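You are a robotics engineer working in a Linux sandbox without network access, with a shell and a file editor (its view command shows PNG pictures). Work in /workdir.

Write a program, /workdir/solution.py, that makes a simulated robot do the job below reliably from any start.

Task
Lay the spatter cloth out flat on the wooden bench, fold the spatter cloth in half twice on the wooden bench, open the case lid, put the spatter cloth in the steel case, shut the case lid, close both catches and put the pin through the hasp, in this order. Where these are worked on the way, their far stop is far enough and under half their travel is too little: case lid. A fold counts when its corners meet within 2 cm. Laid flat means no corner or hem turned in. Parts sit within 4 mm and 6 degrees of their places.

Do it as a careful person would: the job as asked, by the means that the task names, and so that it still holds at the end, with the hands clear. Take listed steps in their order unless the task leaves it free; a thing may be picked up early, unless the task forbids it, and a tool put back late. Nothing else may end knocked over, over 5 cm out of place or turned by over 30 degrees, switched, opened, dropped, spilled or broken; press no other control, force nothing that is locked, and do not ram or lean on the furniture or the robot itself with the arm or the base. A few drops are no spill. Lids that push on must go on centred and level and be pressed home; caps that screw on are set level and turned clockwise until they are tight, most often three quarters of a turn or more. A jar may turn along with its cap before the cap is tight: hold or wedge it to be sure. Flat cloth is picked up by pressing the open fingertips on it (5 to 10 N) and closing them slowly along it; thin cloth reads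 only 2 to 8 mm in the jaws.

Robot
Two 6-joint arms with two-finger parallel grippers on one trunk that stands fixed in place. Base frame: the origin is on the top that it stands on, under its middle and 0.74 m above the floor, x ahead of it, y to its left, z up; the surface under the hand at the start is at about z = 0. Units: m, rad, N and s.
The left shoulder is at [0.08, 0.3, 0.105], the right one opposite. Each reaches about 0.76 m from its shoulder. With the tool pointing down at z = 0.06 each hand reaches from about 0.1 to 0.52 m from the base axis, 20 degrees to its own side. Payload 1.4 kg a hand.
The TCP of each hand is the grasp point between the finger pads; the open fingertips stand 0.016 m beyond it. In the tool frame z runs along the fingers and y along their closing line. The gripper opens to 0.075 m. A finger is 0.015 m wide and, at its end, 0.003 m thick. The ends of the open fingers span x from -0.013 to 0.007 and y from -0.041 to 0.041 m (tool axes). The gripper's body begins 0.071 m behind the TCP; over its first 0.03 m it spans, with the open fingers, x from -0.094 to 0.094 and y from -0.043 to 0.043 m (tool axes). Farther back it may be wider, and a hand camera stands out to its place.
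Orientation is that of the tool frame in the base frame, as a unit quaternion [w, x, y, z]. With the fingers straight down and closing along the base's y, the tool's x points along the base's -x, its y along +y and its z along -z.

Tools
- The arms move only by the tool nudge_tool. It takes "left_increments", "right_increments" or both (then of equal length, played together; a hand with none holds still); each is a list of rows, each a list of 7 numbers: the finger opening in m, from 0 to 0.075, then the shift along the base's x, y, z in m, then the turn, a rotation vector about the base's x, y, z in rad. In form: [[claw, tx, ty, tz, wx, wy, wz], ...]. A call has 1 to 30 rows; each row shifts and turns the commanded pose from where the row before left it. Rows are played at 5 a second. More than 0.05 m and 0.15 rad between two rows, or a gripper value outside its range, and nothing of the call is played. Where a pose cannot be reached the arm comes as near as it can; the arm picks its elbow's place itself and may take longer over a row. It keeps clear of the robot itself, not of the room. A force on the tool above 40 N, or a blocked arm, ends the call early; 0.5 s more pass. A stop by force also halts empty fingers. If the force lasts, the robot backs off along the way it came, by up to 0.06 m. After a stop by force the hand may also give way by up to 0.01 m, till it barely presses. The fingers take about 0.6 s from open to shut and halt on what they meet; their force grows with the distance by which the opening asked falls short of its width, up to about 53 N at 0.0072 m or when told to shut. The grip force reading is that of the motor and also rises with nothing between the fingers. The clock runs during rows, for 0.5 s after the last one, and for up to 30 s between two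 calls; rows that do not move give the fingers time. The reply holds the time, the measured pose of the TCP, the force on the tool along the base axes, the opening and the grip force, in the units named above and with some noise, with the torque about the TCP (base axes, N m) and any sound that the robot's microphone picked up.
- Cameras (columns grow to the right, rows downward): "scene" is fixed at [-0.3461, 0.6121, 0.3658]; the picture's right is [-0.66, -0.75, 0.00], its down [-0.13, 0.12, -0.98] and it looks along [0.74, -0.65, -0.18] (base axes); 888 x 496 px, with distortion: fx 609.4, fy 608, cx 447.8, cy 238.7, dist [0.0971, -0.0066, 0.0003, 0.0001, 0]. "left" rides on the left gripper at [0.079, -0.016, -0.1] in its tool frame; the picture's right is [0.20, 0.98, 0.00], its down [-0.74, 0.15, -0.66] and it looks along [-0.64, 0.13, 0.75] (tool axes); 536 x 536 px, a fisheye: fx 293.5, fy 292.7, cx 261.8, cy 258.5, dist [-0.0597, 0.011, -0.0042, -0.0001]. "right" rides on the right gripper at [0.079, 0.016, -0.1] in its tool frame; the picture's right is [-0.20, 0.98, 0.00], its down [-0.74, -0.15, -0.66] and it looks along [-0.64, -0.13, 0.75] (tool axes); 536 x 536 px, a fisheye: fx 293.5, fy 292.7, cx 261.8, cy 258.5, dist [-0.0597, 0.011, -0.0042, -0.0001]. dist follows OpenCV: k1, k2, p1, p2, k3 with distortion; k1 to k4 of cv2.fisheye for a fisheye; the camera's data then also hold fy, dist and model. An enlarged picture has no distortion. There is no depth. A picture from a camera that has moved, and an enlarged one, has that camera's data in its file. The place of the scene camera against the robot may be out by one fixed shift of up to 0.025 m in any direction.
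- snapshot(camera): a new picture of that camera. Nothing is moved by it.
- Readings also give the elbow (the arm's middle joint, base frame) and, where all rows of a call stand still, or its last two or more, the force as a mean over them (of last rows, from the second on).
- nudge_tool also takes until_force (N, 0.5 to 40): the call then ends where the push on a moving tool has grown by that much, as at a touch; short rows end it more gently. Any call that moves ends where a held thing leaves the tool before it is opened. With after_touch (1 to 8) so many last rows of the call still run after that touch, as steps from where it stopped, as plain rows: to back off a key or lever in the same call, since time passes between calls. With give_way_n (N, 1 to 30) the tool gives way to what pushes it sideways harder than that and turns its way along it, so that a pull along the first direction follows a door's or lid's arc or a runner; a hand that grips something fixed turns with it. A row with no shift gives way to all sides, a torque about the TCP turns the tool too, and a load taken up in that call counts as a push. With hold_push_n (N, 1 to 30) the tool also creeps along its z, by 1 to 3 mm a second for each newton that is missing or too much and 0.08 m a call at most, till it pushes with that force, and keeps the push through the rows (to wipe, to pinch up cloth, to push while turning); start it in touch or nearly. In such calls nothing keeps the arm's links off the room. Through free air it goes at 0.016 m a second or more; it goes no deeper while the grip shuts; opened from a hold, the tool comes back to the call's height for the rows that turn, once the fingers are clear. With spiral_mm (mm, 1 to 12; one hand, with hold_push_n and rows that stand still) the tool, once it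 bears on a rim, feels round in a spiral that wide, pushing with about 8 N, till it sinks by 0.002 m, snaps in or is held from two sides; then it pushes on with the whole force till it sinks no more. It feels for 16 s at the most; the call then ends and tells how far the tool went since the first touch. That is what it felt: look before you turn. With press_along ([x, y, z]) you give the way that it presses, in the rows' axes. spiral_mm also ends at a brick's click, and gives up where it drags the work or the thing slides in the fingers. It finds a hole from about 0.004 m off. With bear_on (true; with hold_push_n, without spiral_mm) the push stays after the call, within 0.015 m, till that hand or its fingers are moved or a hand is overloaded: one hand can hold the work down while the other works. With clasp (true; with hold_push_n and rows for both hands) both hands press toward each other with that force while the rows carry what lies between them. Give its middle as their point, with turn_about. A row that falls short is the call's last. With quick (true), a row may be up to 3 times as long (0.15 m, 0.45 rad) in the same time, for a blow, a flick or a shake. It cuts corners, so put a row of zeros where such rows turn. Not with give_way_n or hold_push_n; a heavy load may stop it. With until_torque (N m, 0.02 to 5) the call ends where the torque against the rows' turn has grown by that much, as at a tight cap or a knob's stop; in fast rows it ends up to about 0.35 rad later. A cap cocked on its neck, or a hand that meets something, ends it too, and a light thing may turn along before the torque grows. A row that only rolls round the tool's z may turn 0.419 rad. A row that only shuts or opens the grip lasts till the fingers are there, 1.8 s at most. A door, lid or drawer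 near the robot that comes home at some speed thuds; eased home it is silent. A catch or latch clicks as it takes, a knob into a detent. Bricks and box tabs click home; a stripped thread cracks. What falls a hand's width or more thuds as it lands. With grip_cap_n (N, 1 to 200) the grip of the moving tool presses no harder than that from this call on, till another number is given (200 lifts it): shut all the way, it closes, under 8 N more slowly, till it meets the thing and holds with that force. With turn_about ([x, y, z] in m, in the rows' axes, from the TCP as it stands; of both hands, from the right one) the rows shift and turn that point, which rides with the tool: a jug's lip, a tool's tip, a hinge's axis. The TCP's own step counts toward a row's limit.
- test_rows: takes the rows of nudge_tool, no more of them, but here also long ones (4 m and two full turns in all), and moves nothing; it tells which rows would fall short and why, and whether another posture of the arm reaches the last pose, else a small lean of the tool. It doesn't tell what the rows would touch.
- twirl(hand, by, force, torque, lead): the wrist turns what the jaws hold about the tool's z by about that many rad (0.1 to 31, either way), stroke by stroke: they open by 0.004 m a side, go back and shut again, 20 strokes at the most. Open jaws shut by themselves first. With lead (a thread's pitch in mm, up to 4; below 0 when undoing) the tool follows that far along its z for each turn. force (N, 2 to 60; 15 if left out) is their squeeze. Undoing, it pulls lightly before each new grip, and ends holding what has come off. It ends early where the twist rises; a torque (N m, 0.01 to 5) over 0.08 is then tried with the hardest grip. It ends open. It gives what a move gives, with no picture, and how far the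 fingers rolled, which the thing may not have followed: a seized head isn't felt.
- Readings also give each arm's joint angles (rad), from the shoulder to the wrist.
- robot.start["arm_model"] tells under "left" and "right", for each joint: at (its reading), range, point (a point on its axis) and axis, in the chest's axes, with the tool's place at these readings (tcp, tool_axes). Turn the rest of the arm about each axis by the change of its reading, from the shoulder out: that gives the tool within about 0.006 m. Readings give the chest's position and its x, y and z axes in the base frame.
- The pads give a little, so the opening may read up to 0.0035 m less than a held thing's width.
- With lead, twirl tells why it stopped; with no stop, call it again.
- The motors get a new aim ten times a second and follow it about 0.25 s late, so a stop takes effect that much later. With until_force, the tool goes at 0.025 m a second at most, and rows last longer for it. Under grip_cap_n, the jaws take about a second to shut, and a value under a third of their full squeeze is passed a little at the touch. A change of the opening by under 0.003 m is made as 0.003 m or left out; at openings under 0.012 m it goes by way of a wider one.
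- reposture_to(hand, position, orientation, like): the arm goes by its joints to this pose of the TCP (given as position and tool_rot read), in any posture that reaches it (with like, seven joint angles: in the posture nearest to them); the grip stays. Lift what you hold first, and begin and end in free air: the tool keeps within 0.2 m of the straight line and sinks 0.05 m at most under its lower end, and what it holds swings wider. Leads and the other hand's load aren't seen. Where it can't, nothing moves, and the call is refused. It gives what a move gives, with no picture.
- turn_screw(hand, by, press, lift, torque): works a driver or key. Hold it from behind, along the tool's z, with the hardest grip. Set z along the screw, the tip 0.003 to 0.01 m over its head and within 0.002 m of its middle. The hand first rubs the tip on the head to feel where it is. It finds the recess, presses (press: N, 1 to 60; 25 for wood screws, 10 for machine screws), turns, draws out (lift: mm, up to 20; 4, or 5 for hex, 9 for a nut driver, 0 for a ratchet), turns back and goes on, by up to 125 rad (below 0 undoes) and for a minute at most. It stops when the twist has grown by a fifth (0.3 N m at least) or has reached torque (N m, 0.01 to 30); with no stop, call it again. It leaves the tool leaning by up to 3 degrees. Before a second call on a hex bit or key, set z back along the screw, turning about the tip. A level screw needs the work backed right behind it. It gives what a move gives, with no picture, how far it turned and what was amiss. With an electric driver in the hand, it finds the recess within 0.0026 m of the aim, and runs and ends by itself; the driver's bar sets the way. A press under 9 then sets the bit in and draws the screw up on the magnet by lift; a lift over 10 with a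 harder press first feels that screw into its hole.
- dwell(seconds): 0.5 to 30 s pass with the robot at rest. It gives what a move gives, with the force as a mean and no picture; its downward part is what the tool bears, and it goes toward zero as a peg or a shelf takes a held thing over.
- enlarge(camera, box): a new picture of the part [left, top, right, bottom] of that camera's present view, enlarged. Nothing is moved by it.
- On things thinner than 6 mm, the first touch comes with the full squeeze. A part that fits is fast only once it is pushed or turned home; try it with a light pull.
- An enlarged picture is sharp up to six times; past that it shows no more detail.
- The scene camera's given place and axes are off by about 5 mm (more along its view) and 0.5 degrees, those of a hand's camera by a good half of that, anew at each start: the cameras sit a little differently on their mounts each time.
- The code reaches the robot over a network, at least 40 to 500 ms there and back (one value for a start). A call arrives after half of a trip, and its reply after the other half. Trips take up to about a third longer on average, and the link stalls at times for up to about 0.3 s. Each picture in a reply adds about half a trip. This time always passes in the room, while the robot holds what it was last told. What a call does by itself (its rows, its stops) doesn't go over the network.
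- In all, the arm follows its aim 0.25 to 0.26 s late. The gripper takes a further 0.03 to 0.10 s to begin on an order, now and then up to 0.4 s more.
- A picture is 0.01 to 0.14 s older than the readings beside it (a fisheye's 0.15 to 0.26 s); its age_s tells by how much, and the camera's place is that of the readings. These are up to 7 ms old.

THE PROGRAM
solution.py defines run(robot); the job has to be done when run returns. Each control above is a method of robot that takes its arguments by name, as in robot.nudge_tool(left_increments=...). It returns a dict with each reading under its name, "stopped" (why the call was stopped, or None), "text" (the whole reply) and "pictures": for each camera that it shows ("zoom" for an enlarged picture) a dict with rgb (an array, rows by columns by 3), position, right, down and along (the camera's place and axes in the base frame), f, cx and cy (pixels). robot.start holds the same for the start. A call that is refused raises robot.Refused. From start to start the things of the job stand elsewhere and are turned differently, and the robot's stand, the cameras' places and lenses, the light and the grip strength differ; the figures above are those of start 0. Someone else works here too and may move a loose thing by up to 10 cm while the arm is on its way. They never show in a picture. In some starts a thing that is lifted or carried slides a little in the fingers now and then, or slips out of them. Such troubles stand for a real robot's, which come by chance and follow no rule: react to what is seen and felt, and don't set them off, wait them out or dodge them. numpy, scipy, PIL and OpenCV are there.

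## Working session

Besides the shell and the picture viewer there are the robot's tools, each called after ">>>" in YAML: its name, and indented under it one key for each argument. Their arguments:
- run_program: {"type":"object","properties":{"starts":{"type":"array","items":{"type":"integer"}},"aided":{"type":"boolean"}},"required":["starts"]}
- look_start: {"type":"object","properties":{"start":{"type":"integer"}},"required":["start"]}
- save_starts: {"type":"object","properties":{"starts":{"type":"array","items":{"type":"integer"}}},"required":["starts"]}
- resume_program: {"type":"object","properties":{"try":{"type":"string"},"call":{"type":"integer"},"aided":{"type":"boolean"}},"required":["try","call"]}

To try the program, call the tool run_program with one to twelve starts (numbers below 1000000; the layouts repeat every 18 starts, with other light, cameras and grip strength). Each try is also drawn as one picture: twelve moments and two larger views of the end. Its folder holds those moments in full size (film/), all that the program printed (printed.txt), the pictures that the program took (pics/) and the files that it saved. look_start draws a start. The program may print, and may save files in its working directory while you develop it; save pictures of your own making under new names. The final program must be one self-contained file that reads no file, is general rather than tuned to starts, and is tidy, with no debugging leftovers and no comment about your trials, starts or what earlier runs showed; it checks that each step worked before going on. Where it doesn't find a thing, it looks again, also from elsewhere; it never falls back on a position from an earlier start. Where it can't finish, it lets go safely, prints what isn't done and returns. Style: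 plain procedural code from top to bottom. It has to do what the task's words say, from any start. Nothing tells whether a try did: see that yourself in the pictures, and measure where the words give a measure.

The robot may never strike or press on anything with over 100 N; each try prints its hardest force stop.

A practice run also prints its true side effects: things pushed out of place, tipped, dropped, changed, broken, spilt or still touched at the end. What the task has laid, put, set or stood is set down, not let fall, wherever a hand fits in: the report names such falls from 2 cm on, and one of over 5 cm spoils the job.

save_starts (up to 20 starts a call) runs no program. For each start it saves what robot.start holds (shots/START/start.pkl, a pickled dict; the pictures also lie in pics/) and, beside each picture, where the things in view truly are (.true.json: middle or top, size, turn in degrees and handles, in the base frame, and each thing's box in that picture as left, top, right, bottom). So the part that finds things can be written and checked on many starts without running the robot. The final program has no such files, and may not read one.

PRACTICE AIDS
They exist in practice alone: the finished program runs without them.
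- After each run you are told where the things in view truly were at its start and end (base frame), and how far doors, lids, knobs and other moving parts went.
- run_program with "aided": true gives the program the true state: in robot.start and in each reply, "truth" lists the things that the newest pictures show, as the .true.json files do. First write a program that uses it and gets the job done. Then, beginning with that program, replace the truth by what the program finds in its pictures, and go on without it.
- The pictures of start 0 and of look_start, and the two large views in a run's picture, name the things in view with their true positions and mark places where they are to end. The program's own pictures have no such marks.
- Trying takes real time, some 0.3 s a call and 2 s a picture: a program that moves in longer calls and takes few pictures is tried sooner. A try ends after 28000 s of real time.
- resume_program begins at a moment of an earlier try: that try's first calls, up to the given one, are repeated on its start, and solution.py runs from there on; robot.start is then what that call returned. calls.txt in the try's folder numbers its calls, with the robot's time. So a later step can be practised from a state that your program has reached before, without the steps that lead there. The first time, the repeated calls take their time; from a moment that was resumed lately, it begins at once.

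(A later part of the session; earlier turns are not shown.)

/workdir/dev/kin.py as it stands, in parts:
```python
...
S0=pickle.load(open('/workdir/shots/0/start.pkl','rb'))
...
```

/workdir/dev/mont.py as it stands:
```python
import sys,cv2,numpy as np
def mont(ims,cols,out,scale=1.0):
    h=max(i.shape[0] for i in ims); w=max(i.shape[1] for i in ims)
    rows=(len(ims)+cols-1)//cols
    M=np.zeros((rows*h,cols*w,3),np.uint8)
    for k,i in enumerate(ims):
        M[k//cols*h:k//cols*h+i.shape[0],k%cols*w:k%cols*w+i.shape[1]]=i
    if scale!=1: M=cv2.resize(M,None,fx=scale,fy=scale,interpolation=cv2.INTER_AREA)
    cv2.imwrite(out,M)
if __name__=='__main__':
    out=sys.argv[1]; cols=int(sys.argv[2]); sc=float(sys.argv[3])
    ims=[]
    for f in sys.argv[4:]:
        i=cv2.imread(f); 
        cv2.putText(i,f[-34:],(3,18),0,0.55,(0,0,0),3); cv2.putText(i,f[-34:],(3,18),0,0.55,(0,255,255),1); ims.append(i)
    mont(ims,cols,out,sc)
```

```bash
cd /workdir; cat > dev/lib0.py <<'E'
import time, pickle
import numpy as np, cv2
from scipy.spatial.transform import Rotation as Rot

SIDE = {'left': 1.0, 'right': -1.0}
Q_LOW = np.array([-2.583, -1.536, 0.035, -1.536, -1.536, -2.059])
Q_HIGH = np.array([3.019, 2.059, 3.054, 1.536, 1.536, 2.059])
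DOWN = np.diag([-1.0, 1.0, -1.0])
CAM_P = {h: np.array([0.079, -0.0163*s, -0.1002]) for h, s in SIDE.items()}
def rx(a): return Rot.from_rotvec([a,0,0]).as_matrix()
def ry(a): return Rot.from_rotvec([0,a,0]).as_matrix()
def rz(a): return Rot.from_rotvec([0,0,a]).as_matrix()
def unit(v):
    v=np.asarray(v,float); return v/(np.linalg.norm(v)+1e-12)
def cam_R(h):
    s=SIDE[h]; al=unit([-0.643,0.133*s,0.754]); r=unit([0.203*s,0.979,0]); r=unit(r-al*(r@al))
    return np.column_stack([r,np.cross(al,r),al])
def ik(hand,p,R):
    """plain angles: base yaw, shoulder, elbow, wrist pitch, wrist swing, roll; None if out of reach"""
    w=p-0.044*R[:,0]-0.1663*R[:,2]-np.array([0.06,0.3*SIDE[hand],0.105])
    q1=np.arctan2(w[1],w[0])
    M=rz(-q1)@R
    phi=np.arctan2(M[0,2],M[2,2]); q5=-np.arcsin(np.clip(M[1,2],-1,1)); q6=np.arctan2(M[1,0],M[1,1])
    if phi<-1.0: phi+=2*np.pi
    u=np.hypot(w[0],w[1])-0.02-0.074*np.sin(phi); v=w[2]-0.074*np.cos(phi)
    a,b,off=0.264,np.hypot(0.06,0.245),np.arctan2(0.06,0.245)
    c=(u*u+v*v-a*a-b*b)/(2*a*b)
    if abs(c)>1: return None
    e=np.arccos(c)
    q2=np.arctan2(u,v)-np.arctan2(b*np.sin(e),a+b*np.cos(e))
    q3=e+off
    return np.array([q1,q2,q3,phi-q2-q3,q5,q6])
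def fk(hand,q,pts=False):
    o=np.array([0.06,0.3*SIDE[hand],0.105]); R=rz(q[0]); s=o+R@[0.02,0,0]
    R=R@ry(q[1]); e=s+R@[0,0,0.264]
    R=R@ry(q[2]); w1=e+R@[-0.06,0,0.245]
    R=R@ry(q[3]); w2=w1+R@[0,0,0.074]
    R=R@rx(q[4])@rz(q[5]); p=w2+R@[0.044,0,0.1663]
    return (p,R,[s,e,w1,w2]) if pts else (p,R)
def plain(hand,j):
    s=-SIDE[hand]
    return np.array([s*j[0],j[1],j[3],j[4],s*(j[5]-np.pi/2),s*j[6]])
def margin(hand,p,R):
    q=ik(hand,p,R)
    if q is None: return -1.0
    lo=Q_LOW.copy(); lo[0]=-2.5; lo[2]=0.45
    return min((q-lo).min(),(Q_HIGH-q).min())
def pose(r,hand):
    q=r[hand+'_tool_rot']
    return np.array(r[hand+'_position'],float),Rot.from_quat([q[1],q[2],q[3],q[0]]).as_matrix()
E
python3 - <<'E'
import sys; sys.path.insert(0,'dev')
from lib0 import *
import kin
rng=np.random.default_rng(0)
for h in SIDE:
    m=kin.S0['arm_model'][h]
    for k in range(3):
        j=np.array(m['at'])+rng.normal(size=7)*0.4; j[2]=0
        P,R=kin.fk(m,j); q=plain(h,j); P2,R2=fk(h,q)
        print(h,np.abs(P-P2).max().round(4),np.abs(R-R2).max().round(4),np.abs(ik(h,P,R)-q).max().round(4))
# look-down poses
for cam in ([0.3,-0.25,0.35],[0.3,-0.25,0.45],[0.35,-0.1,0.35],[0.2,-0.2,0.4],[0.4,-0.3,0.35],[0.37,0.09,0.35],[0.15,0.05,0.3]):
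  for h in SIDE:
    best=[]
    for a in range(0,360,15):
        Rc=rz(np.radians(a))@np.diag([1.,-1,-1]); R=Rc@cam_R(h).T; p=np.array(cam)-R@CAM_P[h]
        mg=margin(h,p,R)
        if mg>0: best.append((a,round(float(mg),2)))
    print(cam,h,best)
E
```

```text
left 0.0001 0.0001 0.0003
left 0.0001 0.0001 0.0005
left 0.0001 0.0001 0.0005
right 0.0001 0.0001 0.0002
right 0.0001 0.0001 0.0003
right 0.0001 0.0001 0.0002
[0.3, -0.25, 0.35] left []
[0.3, -0.25, 0.35] right [(225, 0.06), (315, 0.13), (330, 0.18), (345, 0.0)]
[0.3, -0.25, 0.45] left []
[0.3, -0.25, 0.45] right []
[0.35, -0.1, 0.35] left [(165, 0.16)]
[0.35, -0.1, 0.35] right [(0, 0.29), (15, 0.02), (240, 0.14), (345, 0.06)]
[0.2, -0.2, 0.4] left []
[0.2, -0.2, 0.4] right []
[0.4, -0.3, 0.35] left []
[0.4, -0.3, 0.35] right [(210, 0.13), (315, 0.19), (330, 0.2)]
[0.37, 0.09, 0.35] left [(165, 0.0), (180, 0.3), (195, 0.04), (300, 0.16)]
[0.37, 0.09, 0.35] right [(15, 0.22)]
[0.15, 0.05, 0.3] left [(120, 0.04), (135, 0.23), (150, 0.42), (165, 0.1), (255, 0.19), (270, 0.15)]
[0.15, 0.05, 0.3] right [(30, 0.14), (45, 0.42), (60, 0.15), (270, 0.14), (285, 0.11)]
```

```bash
cd /workdir; cat > dev/lib1.py <<'E'

class S: pass
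LOG=[]
def keep(r,tag=''):
    S.r=r
    d={k:v for k,v in r.items() if k!='pictures'}
    d['pictures']={c:{k:v for k,v in p.items() if k!='rgb'} for c,p in r.get('pictures',{}).items()}
    d['tag']=tag; d['cmd']={h:(S.cmd[h][0].copy(),S.cmd[h][1].copy()) for h in SIDE}
    LOG.append(d); return r
def begin(robot):
    S.robot=robot; S.r=robot.start
    S.cmd={h:pose(robot.start,h) for h in SIDE}
    S.grip={h:0.075 for h in SIDE}
    S.t0=time.time()
def rows_to(hand,p,R,grip=None,step=0.04,turn=0.12,n=None,start=None):
    p0,R0=start or S.cmd[hand]
    w=Rot.from_matrix(R@R0.T).as_rotvec(); d=np.array(p)-p0
    n=n or max(1,int(np.ceil(max(np.linalg.norm(d)/step,np.linalg.norm(w)/turn))))
    g=S.grip[hand] if grip is None else grip
    return [[g,*(d/n),*(w/n)] for _ in range(n)]
def play(hand,rows,tag='',**kw):
    r=None
    for i in range(0,len(rows),30):
        ch=[[float(v) for v in x] for x in rows[i:i+30]]
        r=S.robot.nudge_tool(**{hand+'_increments':ch},**kw)
        p,R=S.cmd[hand]
        for x in ch:
            p=p+x[1:4]; R=Rot.from_rotvec(x[4:]).as_matrix()@R
        S.cmd[hand]=(p,R); S.grip[hand]=ch[-1][0]
        keep(r,tag)
        pm,Rm=pose(r,hand)
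        print(f"{tag} {hand} t={r['clock']:.1f} wall={time.time()-S.t0:.0f} at",pm.round(4),'err',((pm-p)*1000).round(1),np.degrees(Rot.from_matrix(Rm@R.T).as_rotvec()).round(1),'F',r[hand+'_force'],'w',r[hand+'_grip_width'],r['stopped'])
        if r['stopped']: S.cmd[hand]=(pm,Rm); break
    return r
def go(hand,p,R,grip=None,tag='',step=0.04,**kw):
    return play(hand,rows_to(hand,p,R,grip,step),tag,**kw)
def go_joint(hand,p,R,grip=None,tag=''):
    q0=ik(hand,*S.cmd[hand]); q1=ik(hand,np.array(p,float),R)
    n=1
    while True:
        P=[fk(hand,q0+(q1-q0)*k/n) for k in range(n+1)]
        rows=[rows_to(hand,*P[k+1],grip,n=1,start=P[k])[0] for k in range(n)]
        if max(np.linalg.norm(x[1:4]) for x in rows)<0.045 and max(np.linalg.norm(x[4:]) for x in rows)<0.14: break
        n+=1
    return play(hand,rows,tag)
def snap(cam,tag=''):
    r=S.robot.snapshot(camera=cam); keep(r,tag)
    LOG[-1]['rgb']=r['pictures'][cam]['rgb']; LOG[-1]['cam']=cam
    return r['pictures'][cam]
def dump():
    pickle.dump(LOG,open('log.pkl','wb'))
def view_pose(hand,target,dist,up=0.42,want=None,zmin=0.12):
    """tool pose from which the camera sees target `up` rad above its axis, as steeply as can be"""
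    v=cam_R(hand)@np.array([0,-np.sin(up),np.cos(up)])
    best=None
    for tilt in np.radians([0,8,16,24,32,40,50]):
        for az in np.radians(np.arange(0,360,20) if tilt else [0]):
            d=np.array([np.sin(tilt)*np.cos(az),np.sin(tilt)*np.sin(az),-np.cos(tilt)])
            R0=Rot.align_vectors([d],[v])[0].as_matrix()
            for roll in np.radians(np.arange(0,360,10)):
                R=Rot.from_rotvec(d*roll).as_matrix()@R0
                p=np.array(target)-d*dist-R@CAM_P[hand]
                if p[2]<zmin or margin(hand,p,R)<0.1: continue
                q=ik(hand,p,R)
                c=tilt+0.05*abs(q[5])+0.05*abs(q[4])+(0 if want is None else np.linalg.norm(d-want))
                if best is None or c<best[0]: best=(c,p,R,tilt)
    return best[1:3]
E
cat > dev/e1.py <<'E'

def run(robot):
    begin(robot)
    print(robot.start.keys())
    T={}
    for t in robot.start['truth']: T.setdefault(t['name'],t)
    print(T)
    C=np.array(T['case lid']['pivot'])-[0,0.115,0.05]
    r=go('right',S.cmd['right'][0]+[-0.05,0,0.02],DOWN,tag='a')
    print(r['text']); print(r.keys(),r['pictures'].keys())
    for tgt,dist in ((C+[-0.05,-0.3,0],0.35),(C+[-0.05,-0.3,0],0.45),(C+[0,-0.1,0.05],0.3),(C+[0,-0.13,0.05],0.2),(C+[-0.2,0,0],0.3)):
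        p,R=view_pose('right',tgt,dist)
        print(p,ik('right',p,R))
        go_joint('right',p,R,tag='view')
        snap('right'); 
    r=robot.enlarge(camera='right',box=[150,20,400,250]); print(r['text'],{k:v for k,v in r['pictures']['zoom'].items() if k!='rgb'},r['pictures']['zoom']['rgb'].shape)
    go_joint('right',np.array([0.3,-0.3,0.13]),DOWN,tag='home')
    for tgt,dist in ((C+[0,0,0.05],0.3),(C+[0,-0.12,0.05],0.22),(C+[-0.2,0,0],0.3)):
        p,R=view_pose('left',tgt,dist)
        go_joint('left',p,R,tag='view')
        snap('left')
    snap('scene')
    dump()
E
cat dev/lib0.py dev/lib1.py dev/e1.py > solution.py
```

```text
(no output)
```

>>> run_program:
  starts: [0]
  aided: true

```text
start 0: the program crashed; ended at 5 s after 3 calls; force stops 0; side effects: none; picture: runs/003_start0/film.png
truly, at the start (base frame, m): spatter cloth middle [0.361, -0.178, 0.016], its own corners [[0.397, -0.097, 0.001], [0.461, -0.24, 0.001], [0.394, -0.152, 0.048], [0.254, -0.112, 0.001]], 30% lying open; wooden bench top [0.295, 0.2, 0.0], turned 90.0 degrees; case lid middle [0.37, 0.088, 0.054], turned to -0.0 degrees (shut 0.0, open 102.0); steel case top [0.37, 0.095, 0.004], turned 0.0 degrees; locking pin middle [0.114, 0.11, 0.008], turned 70.0 degrees; bracket rib middle [0.435, 0.34, 0.041], turned -90.0 degrees; clamp nut middle [0.345, 0.332, 0.022], turned -90.0 degrees; clamp strap middle [0.375, 0.39, 0.025], turned -90.0 degrees; clamp nut middle [0.27, 0.332, 0.022], turned -90.0 degrees; clamp strap middle [0.375, 0.446, 0.025], turned -90.0 degrees; box leaflet middle [0.589, -0.31, 0.133], turned -90.0 degrees; heel pin middle [0.26, 0.39, 0.025], turned -90.0 degrees; stop pin middle [0.2, 0.334, 0.035], turned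 -90.0 degrees; heel pin middle [0.26, 0.446, 0.025], turned -90.0 degrees; tee weld sample middle [0.295, -0.465, 0.022], turned -90.0 degrees; steel case middle [0.356, 0.083, 0.025], turned 0.0 degrees
truly, at the end (base frame, m): spatter cloth middle [0.361, -0.178, 0.016], its own corners [[0.397, -0.097, 0.001], [0.461, -0.24, 0.001], [0.394, -0.152, 0.048], [0.254, -0.112, 0.001]], 30% lying open; wooden bench top [0.295, 0.2, 0.0], turned 90.0 degrees; case lid middle [0.37, 0.088, 0.054], turned to -0.0 degrees (shut 0.0, open 102.0); steel case top [0.37, 0.095, 0.004], turned 0.0 degrees; locking pin middle [0.114, 0.11, 0.008], turned 70.0 degrees; bracket rib middle [0.435, 0.34, 0.041], turned -90.0 degrees; clamp nut middle [0.345, 0.332, 0.022], turned -90.0 degrees; clamp strap middle [0.375, 0.39, 0.025], turned -90.0 degrees; clamp nut middle [0.27, 0.332, 0.022], turned -90.0 degrees; clamp strap middle [0.375, 0.446, 0.025], turned -90.0 degrees; heel pin middle [0.26, 0.39, 0.025], turned -90.0 degrees; stop pin middle [0.2, 0.334, 0.035], turned -90.0 degrees; heel pin middle [0.26, 0.446, 0.025], turned -90.0 degrees; steel case middle [0.356, 0.083, 0.025], turned 0.0 degrees; stop pin middle [0.2, 0.39, 0.035], turned -90.0 degrees; stop pin middle [0.2, 0.446, 0.035], turned -90.0 degrees
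truly, parts that move: case lid turns from 0 (shut) to 102 (open) degrees: -0 at the start, -0 to -0 on the way, -0 at the end
 0.39, 0.025], 'size': [0.027, 0.027, 0.026], 'yaw': -90.0, 'tilt': 0, 'foot_top_z': [0.012, 0.038]}, 'stop pin': {'name': 'stop pin', 'centre': [0.2, 0.334, 0.035], 'size': [0.025, 0.025, 0.045], 'yaw': -90.0, 'tilt': 0, 'foot_top_z': [0.012, 0.057]}, 'tee weld sample': {'name': 'tee weld sample', 'centre': [0.295, -0.465, 0.022], 'size': [0.05, 0.036, 0.024], 'yaw': -90.0, 'tilt': 0, 'foot_top_z': [0.01, 0.034]}}
a right t=1.1 wall=2 at [ 0.3528 -0.2959  0.1451] err [ 3.7  0.2 -2.2] [0.1 0.  0.1] F [1.7, 0.0, 0.9] w 0.075 None
clock: 1.1
left_position: [0.3983, 0.2954, 0.1161]
left_tool_rot: [-0.006, 0.001, 1.0, -0.003]
left_force: [-0.4, 0.4, 0.7]
left_moment: [-0.03, -0.01, 0.03]
left_grip_width: 0.075
left_grip_force: 0.0
left_joint angles: [0.009, 0.442, 0.0, 1.321, 1.389, 1.564, 0.009]
left_elbow: [0.1929, 0.2992, 0.344]
right_position: [0.3528, -0.2959, 0.1451]
right_tool_rot: [0.0, -0.001, 1.0, 0.001]
right_force: [1.7, 0.0, 0.9]
right_moment: [0.03, -0.02, -0.03]
right_grip_width: 0.075
right_grip_force: 0.0
right_joint angles: [0.012, 0.251, 0.0, 1.463, 1.428, 1.569, 0.01]
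right_elbow: [0.1458, -0.299, 0.3611]
right joints allow a turn about the tool's z of: [2.094, -2.094]
chest position: [-0.0, 0.0001, 0.105]
chest axes: [[1.0, 0.0, 0.0], [0.0, 1.0, 0.0], [0.0, 0.0, 1.0]]
dict_keys(['stopped', 'text', 'clock', 'left_position', 'left_tool_rot', 'left_force', 'left_moment', 'left_grip_width', 'left_grip_force', 'left_joint angles', 'left_elbow', 'right_position', 'right_tool_rot', 'right_force', 'right_moment', 'right_grip_width', 'right_grip_force', 'right_joint angles', 'right_elbow', "right joints allow a turn about the tool's z of", 'chest position', 'chest axes', 'truth', 'pictures']) dict_keys([])
[ 0.24224112 -0.22760479  0.22116367] [-1.86747171e-03 -6.22920773e-01  1.96952217e+00  1.42307788e+00
 -1.82133399e-01  1.74546357e+00]
view right t=4.6 wall=6 at [ 0.2437 -0.2275  0.2223] err [1.5 0.1 1.1] [-0.3 -0.6  0.4] F [0.7, 1.5, 0.6] w 0.075 None
Traceback (most recent call last):
  File "solution.py", line 129, in run
    p,R=view_pose('right',tgt,dist)
        ~~~~~~~~~^^^^^^^^^^^^^^^^^^
  File "solution.py", line 117, in view_pose
    return best[1:3]
           ~~~~^^^^^
TypeError: 'NoneType' object is not subscriptable
```

```bash
cd /workdir; ls -R runs | tail -70
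```

```text
runs:
002_start9
003_start0

runs/002_start9:
pics

runs/002_start9/pics:
000_left.json
000_left.png
000_right.json
000_right.png
000_scene.json
000_scene.png

runs/003_start0:
calls.txt
film
film.png
pics
printed.txt
solution.py

runs/003_start0/film:
00_0s.png
01_0s.png
02_0s.png
03_0s.png
04_0s.png
05_0s.png
06_5s.png
07_5s.png
08_5s.png
09_5s.png
10_5s.png
11_5s.png

runs/003_start0/pics:
000_left.json
000_left.png
000_right.json
000_right.png
000_scene.json
000_scene.png
003_right.json
003_right.png
```

```bash
cd /workdir; sed -i 's/    return best\[1:3\]/    return best[1:3] if best else view_pose(hand,target,dist-0.02,up,want,zmin)/' dev/lib1.py; sed -i 's/    print(T)//; s/    print(r\[.text.\]); print.*//' dev/e1.py; cat dev/lib0.py dev/lib1.py dev/e1.py > solution.py; cat runs/003_start0/calls.txt
```

```text
1 1.1 s nudge_tool
2 4.6 s nudge_tool
3 4.9 s snapshot
```

>>> run_program:
  starts: [0]
  aided: true

```text
start 0: the program ran to its end; ended at 27 s after 20 calls; force stops 0; side effects: none; picture: runs/004_start0/film.png
truly, at the start (base frame, m): spatter cloth middle [0.361, -0.178, 0.016], its own corners [[0.397, -0.097, 0.001], [0.461, -0.24, 0.001], [0.394, -0.152, 0.048], [0.254, -0.112, 0.001]], 30% lying open; wooden bench top [0.295, 0.2, 0.0], turned 90.0 degrees; case lid middle [0.37, 0.088, 0.054], turned to -0.0 degrees (shut 0.0, open 102.0); steel case top [0.37, 0.095, 0.004], turned 0.0 degrees; locking pin middle [0.114, 0.11, 0.008], turned 70.0 degrees; bracket rib middle [0.435, 0.34, 0.041], turned -90.0 degrees; clamp nut middle [0.345, 0.332, 0.022], turned -90.0 degrees; clamp strap middle [0.375, 0.39, 0.025], turned -90.0 degrees; clamp nut middle [0.27, 0.332, 0.022], turned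 -90.0 degrees; clamp strap middle [0.375, 0.446, 0.025], turned -90.0 degrees; box leaflet middle [0.589, -0.31, 0.133], turned -90.0 degrees; heel pin middle [0.26, 0.39, 0.025], turned -90.0 degrees; stop pin middle [0.2, 0.334, 0.035], turned -90.0 degrees; heel pin middle [0.26, 0.446, 0.025], turned -90.0 degrees; tee weld sample middle [0.295, -0.465, 0.022], turned -90.0 degrees; steel case middle [0.356, 0.083, 0.025], turned 0.0 degrees
truly, at the end (base frame, m): spatter cloth middle [0.361, -0.178, 0.016], its own corners [[0.397, -0.097, 0.001], [0.461, -0.24, 0.001], [0.394, -0.152, 0.048], [0.254, -0.112, 0.001]], 30% lying open; case lid middle [0.37, 0.088, 0.054], turned to -0.0 degrees (shut 0.0, open 102.0); steel case top [0.37, 0.095, 0.004], turned 0.0 degrees; locking pin middle [0.114, 0.11, 0.008], turned 70.0 degrees; butt weld sample middle [0.21, -0.439, 0.018], turned -90.0 degrees; tee weld sample middle [0.295, -0.465, 0.022], turned -90.0 degrees; stop pin middle [0.2, 0.334, 0.035], turned -90.0 degrees; lap weld sample middle [0.21, -0.502, 0.018], turned -90.0 degrees; clamp nut middle [0.27, 0.332, 0.022], turned -90.0 degrees; near case catch middle [0.3, -0.053, 0.03], turned to 50.0 degrees (shut 0.0, open 50.0); steel case middle [0.356, 0.083, 0.025], turned 0.0 degrees; corner weld sample middle [0.295, -0.545, 0.022], turned -90.0 degrees; stop pin middle [0.2, 0.39, 0.035], turned -90.0 degrees; box leaflet middle [0.589, -0.31, 0.133], turned -90.0 degrees; clamp nut middle [0.345, 0.332, 0.022], turned -90.0 degrees; heel pin middle [0.26, 0.39, 0.025], turned -90.0 degrees
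truly, parts that move: case lid turns from 0 (shut) to 102 (open) degrees: -0 at the start, -0 to -0 on the way, -0 at the end; near case catch turns from 0 (shut) to 50 (open) degrees: 50 at the start, 50 to 50 on the way, 50 at the end; far case catch turns from 0 (shut) to 50 (open) degrees: 50 at the start, 50 to 50 on the way, 50 at the end
dict_keys(['stopped', 'text', 'clock', 'left_position', 'left_tool_rot', 'left_force', 'left_moment', 'left_grip_width', 'left_grip_force', 'left_joint angles', 'left_elbow', 'right_position', 'right_tool_rot', 'right_force', 'right_moment', 'right_grip_width', 'right_grip_force', 'right_joint angles', 'right_elbow', 'chest position', 'chest axes', 'truth', 'pictures', 'arm_model'])
a right t=1.1 wall=2 at [ 0.3531 -0.2959  0.1451] err [ 4.   0.2 -2.2] [ 0.1 -0.1  0.1] F [1.7, 0.0, 0.9] w 0.075 None
[ 0.24224112 -0.22760479  0.22116367] [-1.86747171e-03 -6.22920773e-01  1.96952217e+00  1.42307788e+00
 -1.82133399e-01  1.74546357e+00]
view right t=4.8 wall=8 at [ 0.2432 -0.2267  0.2224] err [1.  0.9 1.2] [-0.3 -0.6  0.4] F [0.3, -0.1, -1.2] w 0.075 None
[ 0.19724721 -0.20609327  0.22366399] [ 0.42749473 -0.75379399  1.97238551  1.43388595  0.09184008  1.59089738]
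view right t=7.9 wall=14 at [ 0.1978 -0.2057  0.2233] err [ 0.6  0.4 -0.4] [0.2 0.2 0.1] F [-0.3, 0.7, -0.3] w 0.075 None
[ 0.35941965 -0.06812015  0.22553949] [ 0.40458218  0.23068857  1.27463635  1.43247694 -0.32869976  1.60913448]
view right t=10.5 wall=19 at [ 0.355  -0.0709  0.2245] err [-4.4 -2.8 -1. ] [-0.5  0.7 -0.2] F [-2.4, -0.9, -0.9] w 0.075 None
[ 0.38766535 -0.07949371  0.1306058 ] [ 0.3633467   0.48573647  1.2752677   1.3850593  -0.29643459  1.35204199]
view right t=12.4 wall=24 at [ 0.3858 -0.0773  0.1365] err [-1.9  2.2  5.9] [ 0.3 -0.3 -0. ] F [0.3, 0.3, 1.9] w 0.075 None
[0.19512322 0.05424981 0.1806058 ] [ 0.97913168  0.23635166  1.42011232  1.35939451 -0.26919868  1.81101034]
view right t=15.0 wall=30 at [0.1951 0.0547 0.1798] err [-0.   0.5 -0.8] [-0.2  0.5 -0.1] F [2.4, 2.1, 1.4] w 0.075 None
1.35 times; it has an f, cx and cy of its own {'position': array([0.1698, 0.0952, 0.2989]), 'right': array([ 0.8524,  0.5228, -0.0083]), 'down': array([ 0.4807, -0.7772,  0.4058]), 'along': array([ 0.2057, -0.3499, -0.9139]), 'f': 396.3, 'cx': 231.7, 'cy': 536.7, 'age_s': 0.215} (536, 536, 3)
home right t=18.6 wall=38 at [ 0.3    -0.2986  0.1306] err [0.  1.4 0.6] [ 0.1  0.1 -0.2] F [2.2, 0.2, 1.1] w 0.075 None
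view left t=21.7 wall=42 at [0.3444 0.1534 0.2245] err [ 0.2  2.  -1.8] [ 0.5 -0.1  0.1] F [2.8, 0.8, 0.7] w 0.075 None
view left t=23.8 wall=48 at [0.3749 0.0229 0.1519] err [-4.8  1.   1.3] [-0.4 -0.1 -0. ] F [-1.9, 1.8, -0.9] w 0.075 None
view left t=26.4 wall=52 at [0.1696 0.1455 0.183 ] err [ 1.4 -0.7  3.3] [-0.2 -0.   0.3] F [0.0, -0.6, 1.0] w 0.075 None
```

```bash
cd /workdir; R=$(ls -d runs/* | tail -1); ls $R $R/pics; python3 dev/mont.py dev/a.png 3 1 $(ls $R/pics/*.png | grep -v 000_ | grep -v scene)
```

```text
runs/004_start0:
calls.txt
film
film.png
log.pkl
pics
printed.txt
solution.py

runs/004_start0/pics:
000_left.json
000_left.png
000_right.json
000_right.png
000_scene.json
000_scene.png
003_right.json
003_right.png
006_right.json
006_right.png
009_right.json
009_right.png
011_right.json
011_right.png
013_right.json
013_right.png
014_zoom.json
014_zoom.png
019_left.json
019_left.png
021_left.json
021_left.png
023_left.json
023_left.png
024_scene.json
024_scene.png
```

View /workdir/dev/a.png

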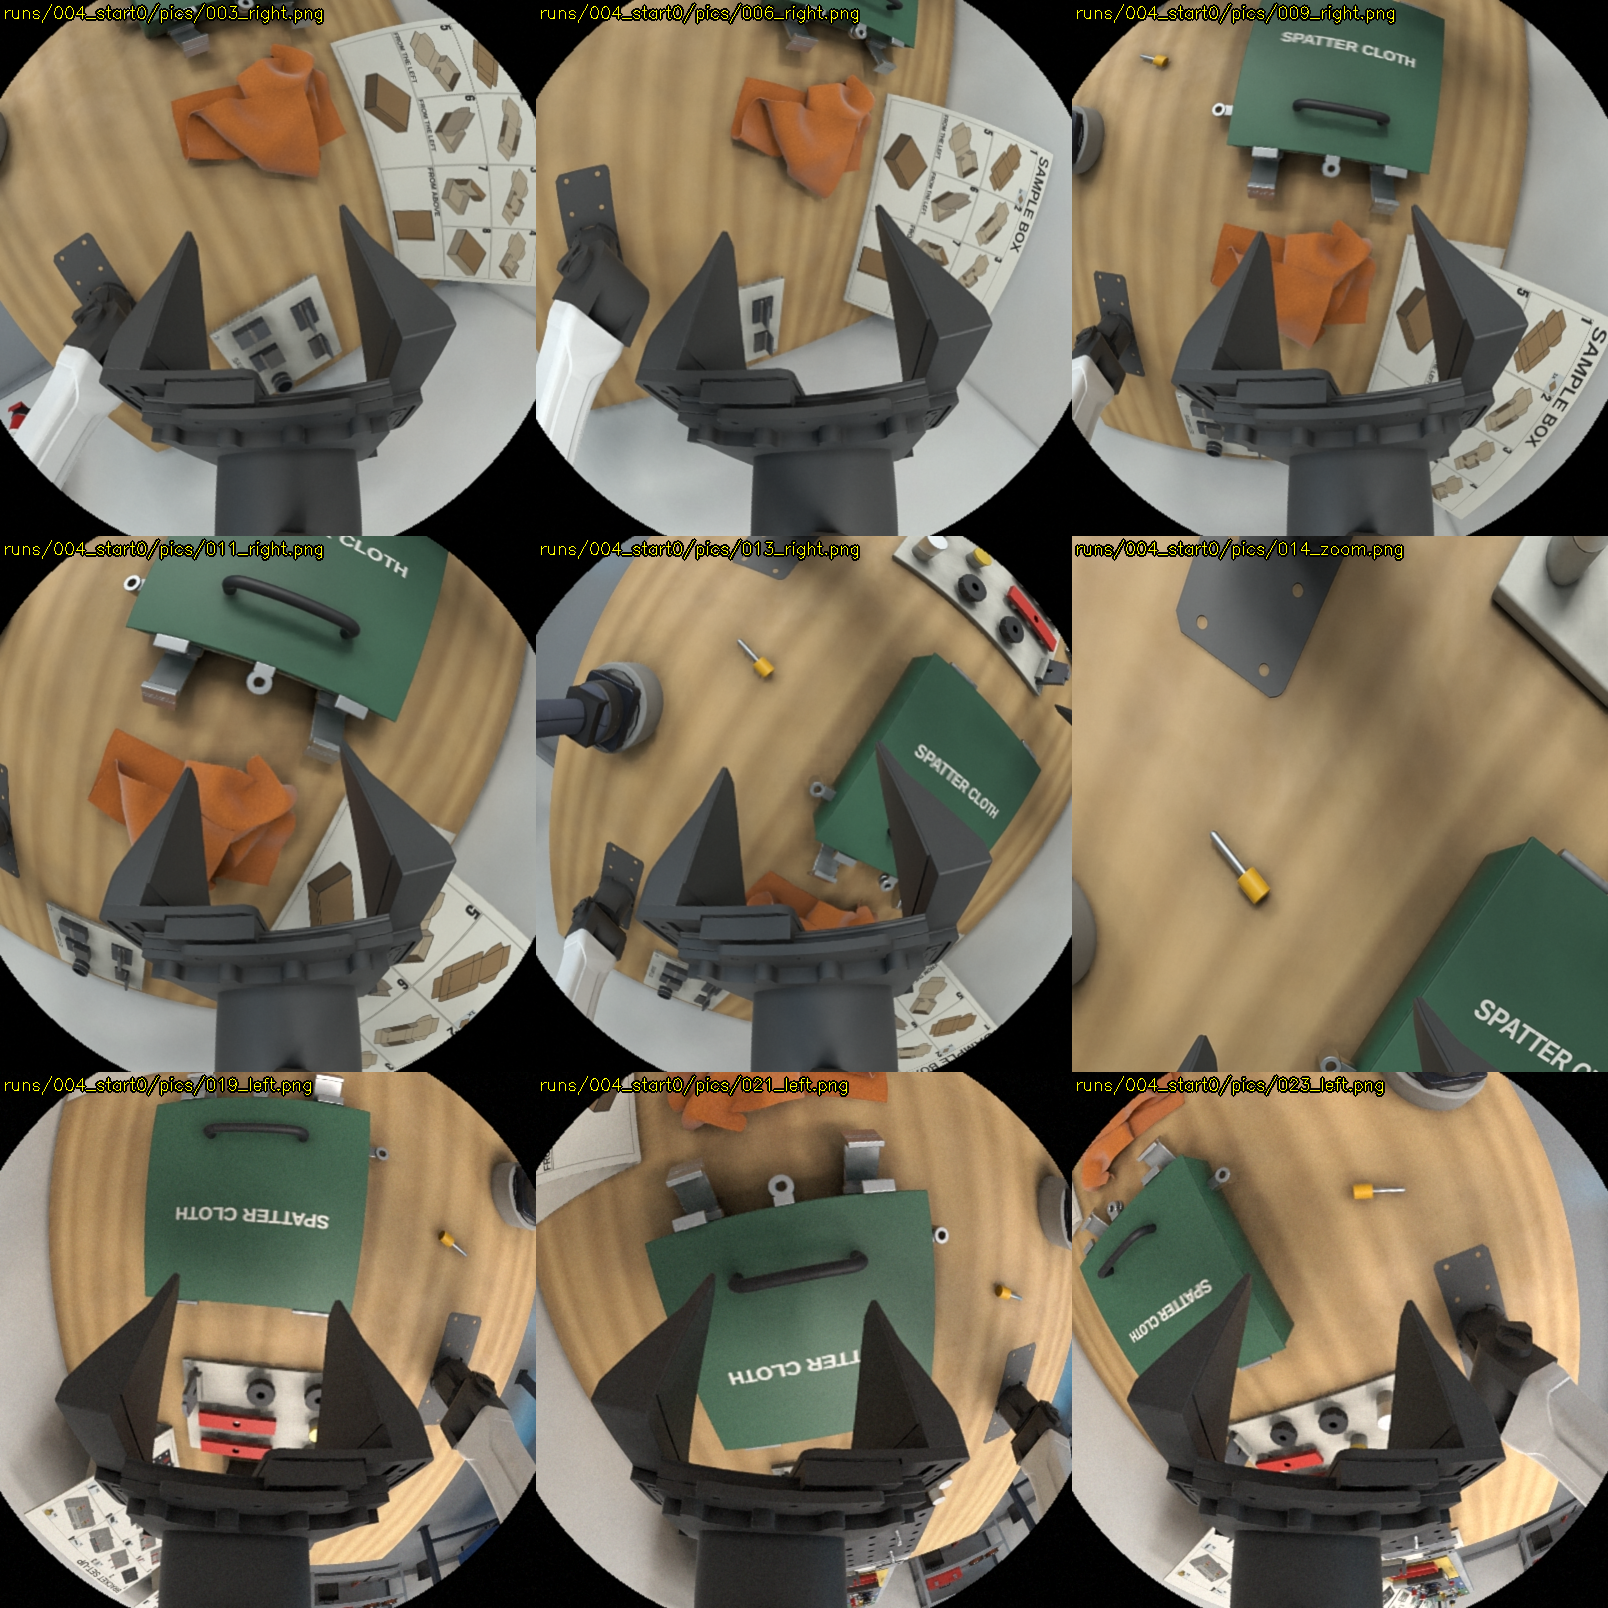

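```bash
cd /workdir; cat > dev/vis0.py <<'E'

def cam_axes(c): return np.column_stack([c['right'],c['down'],c['along']])
def to_pixels(c,X):
    """camera-frame points -> pixels"""
    X=np.asarray(X,float)
    if c.get('model')=='fisheye':
        r=np.hypot(X[...,0],X[...,1])+1e-12; t=np.arctan2(r,X[...,2]); k=c['dist']; t2=t*t
        s=t*(1+t2*(k[0]+t2*(k[1]+t2*(k[2]+t2*k[3]))))/r
        u,v=X[...,0]*s,X[...,1]*s
    else:
        z=np.maximum(X[...,2],1e-6); u,v=X[...,0]/z,X[...,1]/z
        if 'dist' in c:
            k=c['dist']; r2=u*u+v*v; s=1+r2*(k[0]+r2*(k[1]+r2*k[4]))
            u,v=u*s+2*k[2]*u*v+k[3]*(r2+2*u*u),v*s+k[2]*(r2+2*v*v)+2*k[3]*u*v
    return np.stack([c['cx']+c['f']*u,c['cy']+c.get('fy',c['f'])*v],-1)
def project(c,P): return to_pixels(c,(np.asarray(P,float)-c['position'])@cam_axes(c))
def cam_rays(c,uv):
    uv=np.asarray(uv,float); x=(uv[...,0]-c['cx'])/c['f']; y=(uv[...,1]-c['cy'])/c.get('fy',c['f'])
    if c.get('model')=='fisheye':
        d=np.hypot(x,y)+1e-12; t=d.copy(); k=c['dist']
        for _ in range(10):
            t2=t*t; t=np.minimum(d/(1+t2*(k[0]+t2*(k[1]+t2*(k[2]+t2*k[3])))),1.5)
        return np.stack([x/d*np.sin(t),y/d*np.sin(t),np.cos(t)],-1)
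    if 'dist' in c:
        k=c['dist']; x0,y0=x,y
        for _ in range(10):
            r2=x*x+y*y; s=1+r2*(k[0]+r2*(k[1]+r2*k[4])); x,y=x0/s,y0/s
    v=np.stack([x,y,np.ones_like(x)],-1); return v/np.linalg.norm(v,axis=-1,keepdims=True)
def rays(c,uv): return cam_rays(c,uv)@cam_axes(c).T
def on_plane(c,uv,z):
    d=rays(c,uv); return c['position']+d*((z-c['position'][2])/d[...,2])[...,None]
def ortho(c,img,x0,x1,y0,y1,z,res=0.001):
    """rows: x descending, cols: y descending (as seen from the robot)"""
    X,Y=np.meshgrid(np.arange(x1,x0,-res),np.arange(y1,y0,-res),indexing='ij')
    uv=project(c,np.stack([X,Y,np.full_like(X,z)],-1)).astype(np.float32)
    return cv2.remap(img,uv[...,0],uv[...,1],cv2.INTER_LINEAR)
E
cat > dev/al.py <<'E'
import sys,glob,json,os
sys.path.insert(0,'/workdir/dev')
for f in ('lib0','vis0'): exec(open(f'/workdir/dev/{f}.py').read())
from mont import mont
np.set_printoptions(suppress=True,precision=4,linewidth=170)
def rdir(n): return sorted(glob.glob(f'/workdir/runs/{int(n):03d}_*'))[0]
def loadlog(n): return pickle.load(open((n if isinstance(n,str) else rdir(n))+'/log.pkl','rb'))
def shots(L):
    out=[]
    for d in L:
        if 'rgb' in d:
            c=dict(d['pictures'][d['cam']]); c['rgb']=d['rgb']; c['name']=d['cam']; c['r']=d; out.append(c)
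    return out
E
python3 - <<'E'
exec(open('dev/al.py').read())
ims=[]
for c in shots(loadlog(4)):
    o=ortho(c,c['rgb'][...,::-1].copy(),0.1,0.55,-0.2,0.25,0.056)
    f=lambda x,y:(int(round((0.25-y)*1000)),int(round((0.55-x)*1000)))
    cv2.rectangle(o,f(0.37-0.11,0.095-0.11),f(0.48,0.205),(0,0,255),1)
    ims.append(o)
mont(ims,3,'dev/a.png')
E
```

```text
(no output)
```

View /workdir/dev/a.png

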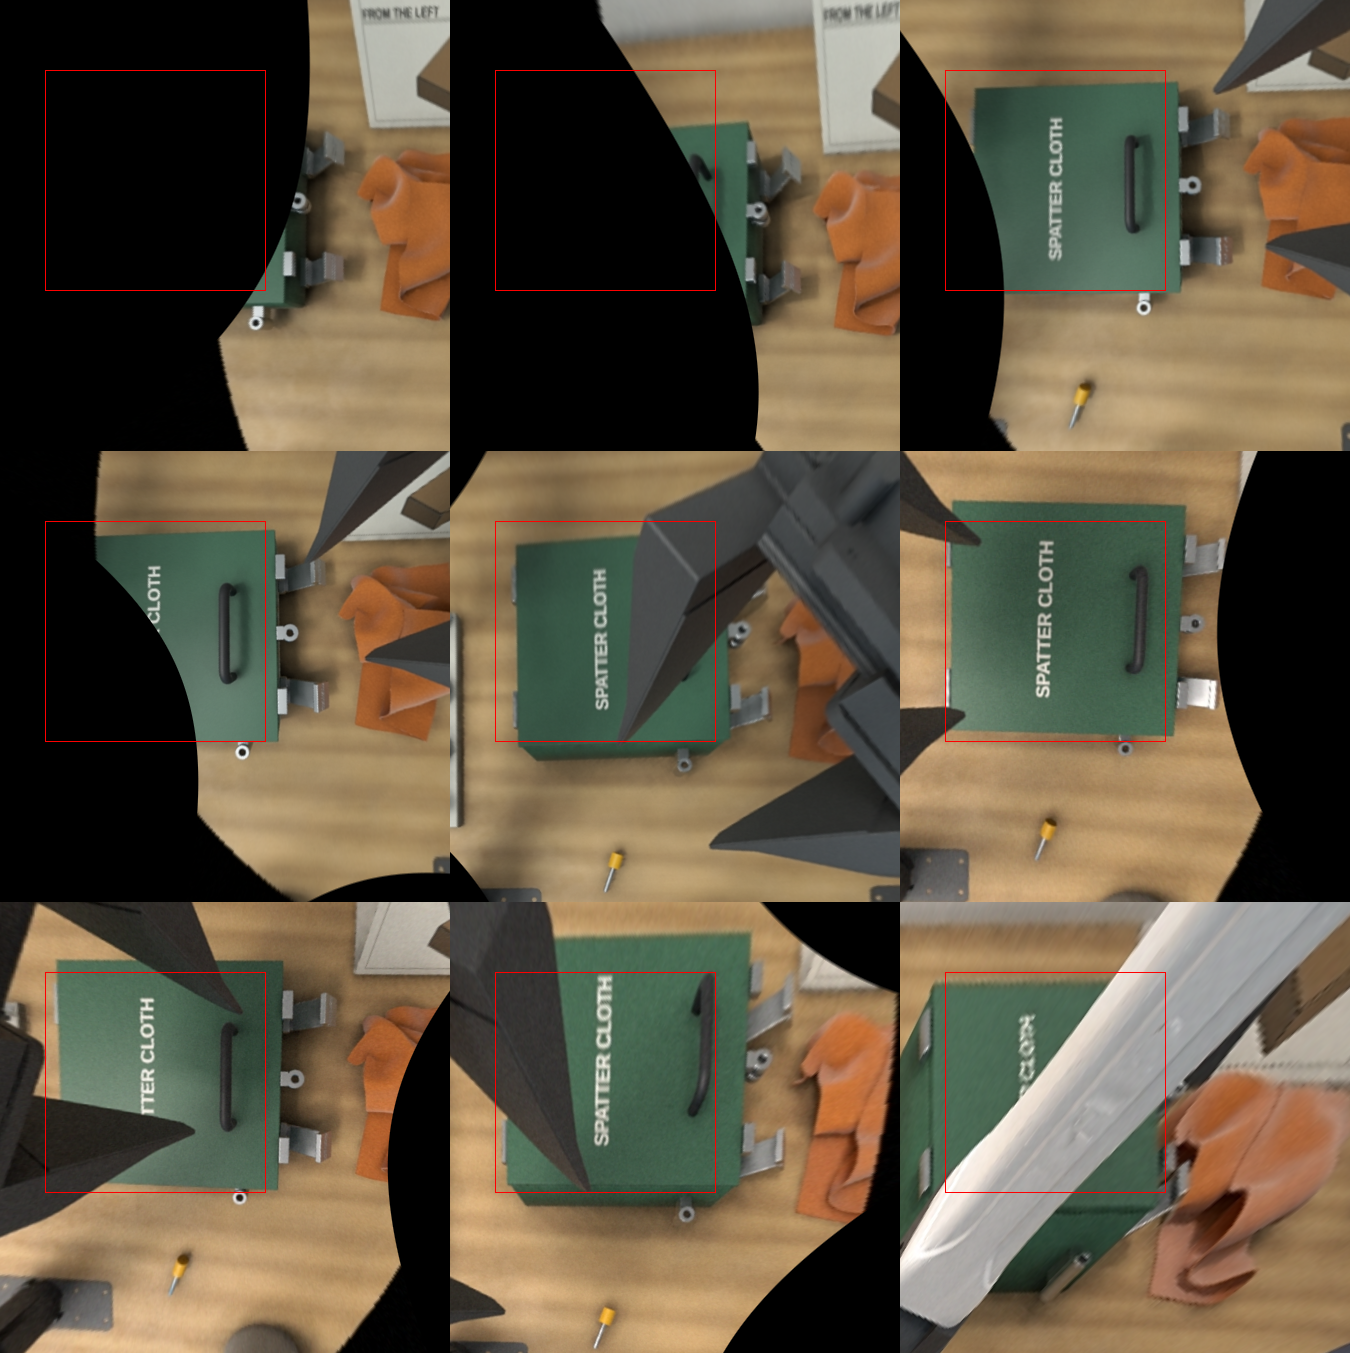

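```bash
cd /workdir; cat > dev/e2.py <<'E'

def run(robot):
    begin(robot)
    T={}
    for t in robot.start['truth']: T.setdefault(t['name'],t)
    C=np.array(T['case lid']['pivot'])-[0,0.115,0.05]
    corners=np.array([C+[a*0.112,b*0.112,0.055] for a in (-1,1) for b in (-1,1)])
    rng=np.random.default_rng(1)
    for hand in ('right','left'):
        c0=dict(robot.start['pictures'][hand]); poses=[]
        while len(poses)<22:
            q=rng.uniform([-0.1,-0.7,0.6,0.3,-0.9,-1.9],[1.3,1.2,2.3,1.45,0.9,1.9]); q[0]*=-SIDE[hand]
            p,R,pts=fk(hand,q,True); cp=p+R@CAM_P[hand]
            if p[2]<0.125 or cp[2]<0.15 or R[2,2]>-0.6 or p[0]<0.15 or p[0]>C[0]+0.1 or pts[3][0]>C[0]+0.12 or SIDE[hand]*p[1]<-0.12 or SIDE[hand]*cp[1]<-0.13 or SIDE[hand]*pts[3][1]<-0.08: continue
            Rc=R@cam_R(hand); c0.update(position=cp,right=Rc[:,0],down=Rc[:,1],along=Rc[:,2])
            uv=project(c0,corners)
            ok=(np.hypot(uv[:,0]-262,uv[:,1]-258)<280)&(uv[:,1]>0)&(uv[:,1]<330)&(uv[:,0]>0)&(uv[:,0]<536)
            if ok.sum()<4 or uv[:,1].mean()>200: continue
            poses.append((q,p,R))
        while poses:
            q0=ik(hand,*S.cmd[hand])
            k=int(np.argmin([np.abs(x[0]-q0).max() for x in poses])); q,p,R=poses.pop(k)
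            path=[fk(hand,q0+(q-q0)*s) for s in np.linspace(0,1,12)]
            if min(x[0][2] for x in path)<0.105: continue
            go_joint(hand,p,R,tag='view')
            play(hand,[[0.075,0,0,0,0,0,0]],tag='still')
            snap(hand)
        go_joint(hand,np.array([0.25,0.33*SIDE[hand],0.16]),DOWN,tag='home')
    dump()
E
cat dev/lib0.py dev/vis0.py dev/lib1.py dev/e2.py > solution.py
```

```text
(no output)
```

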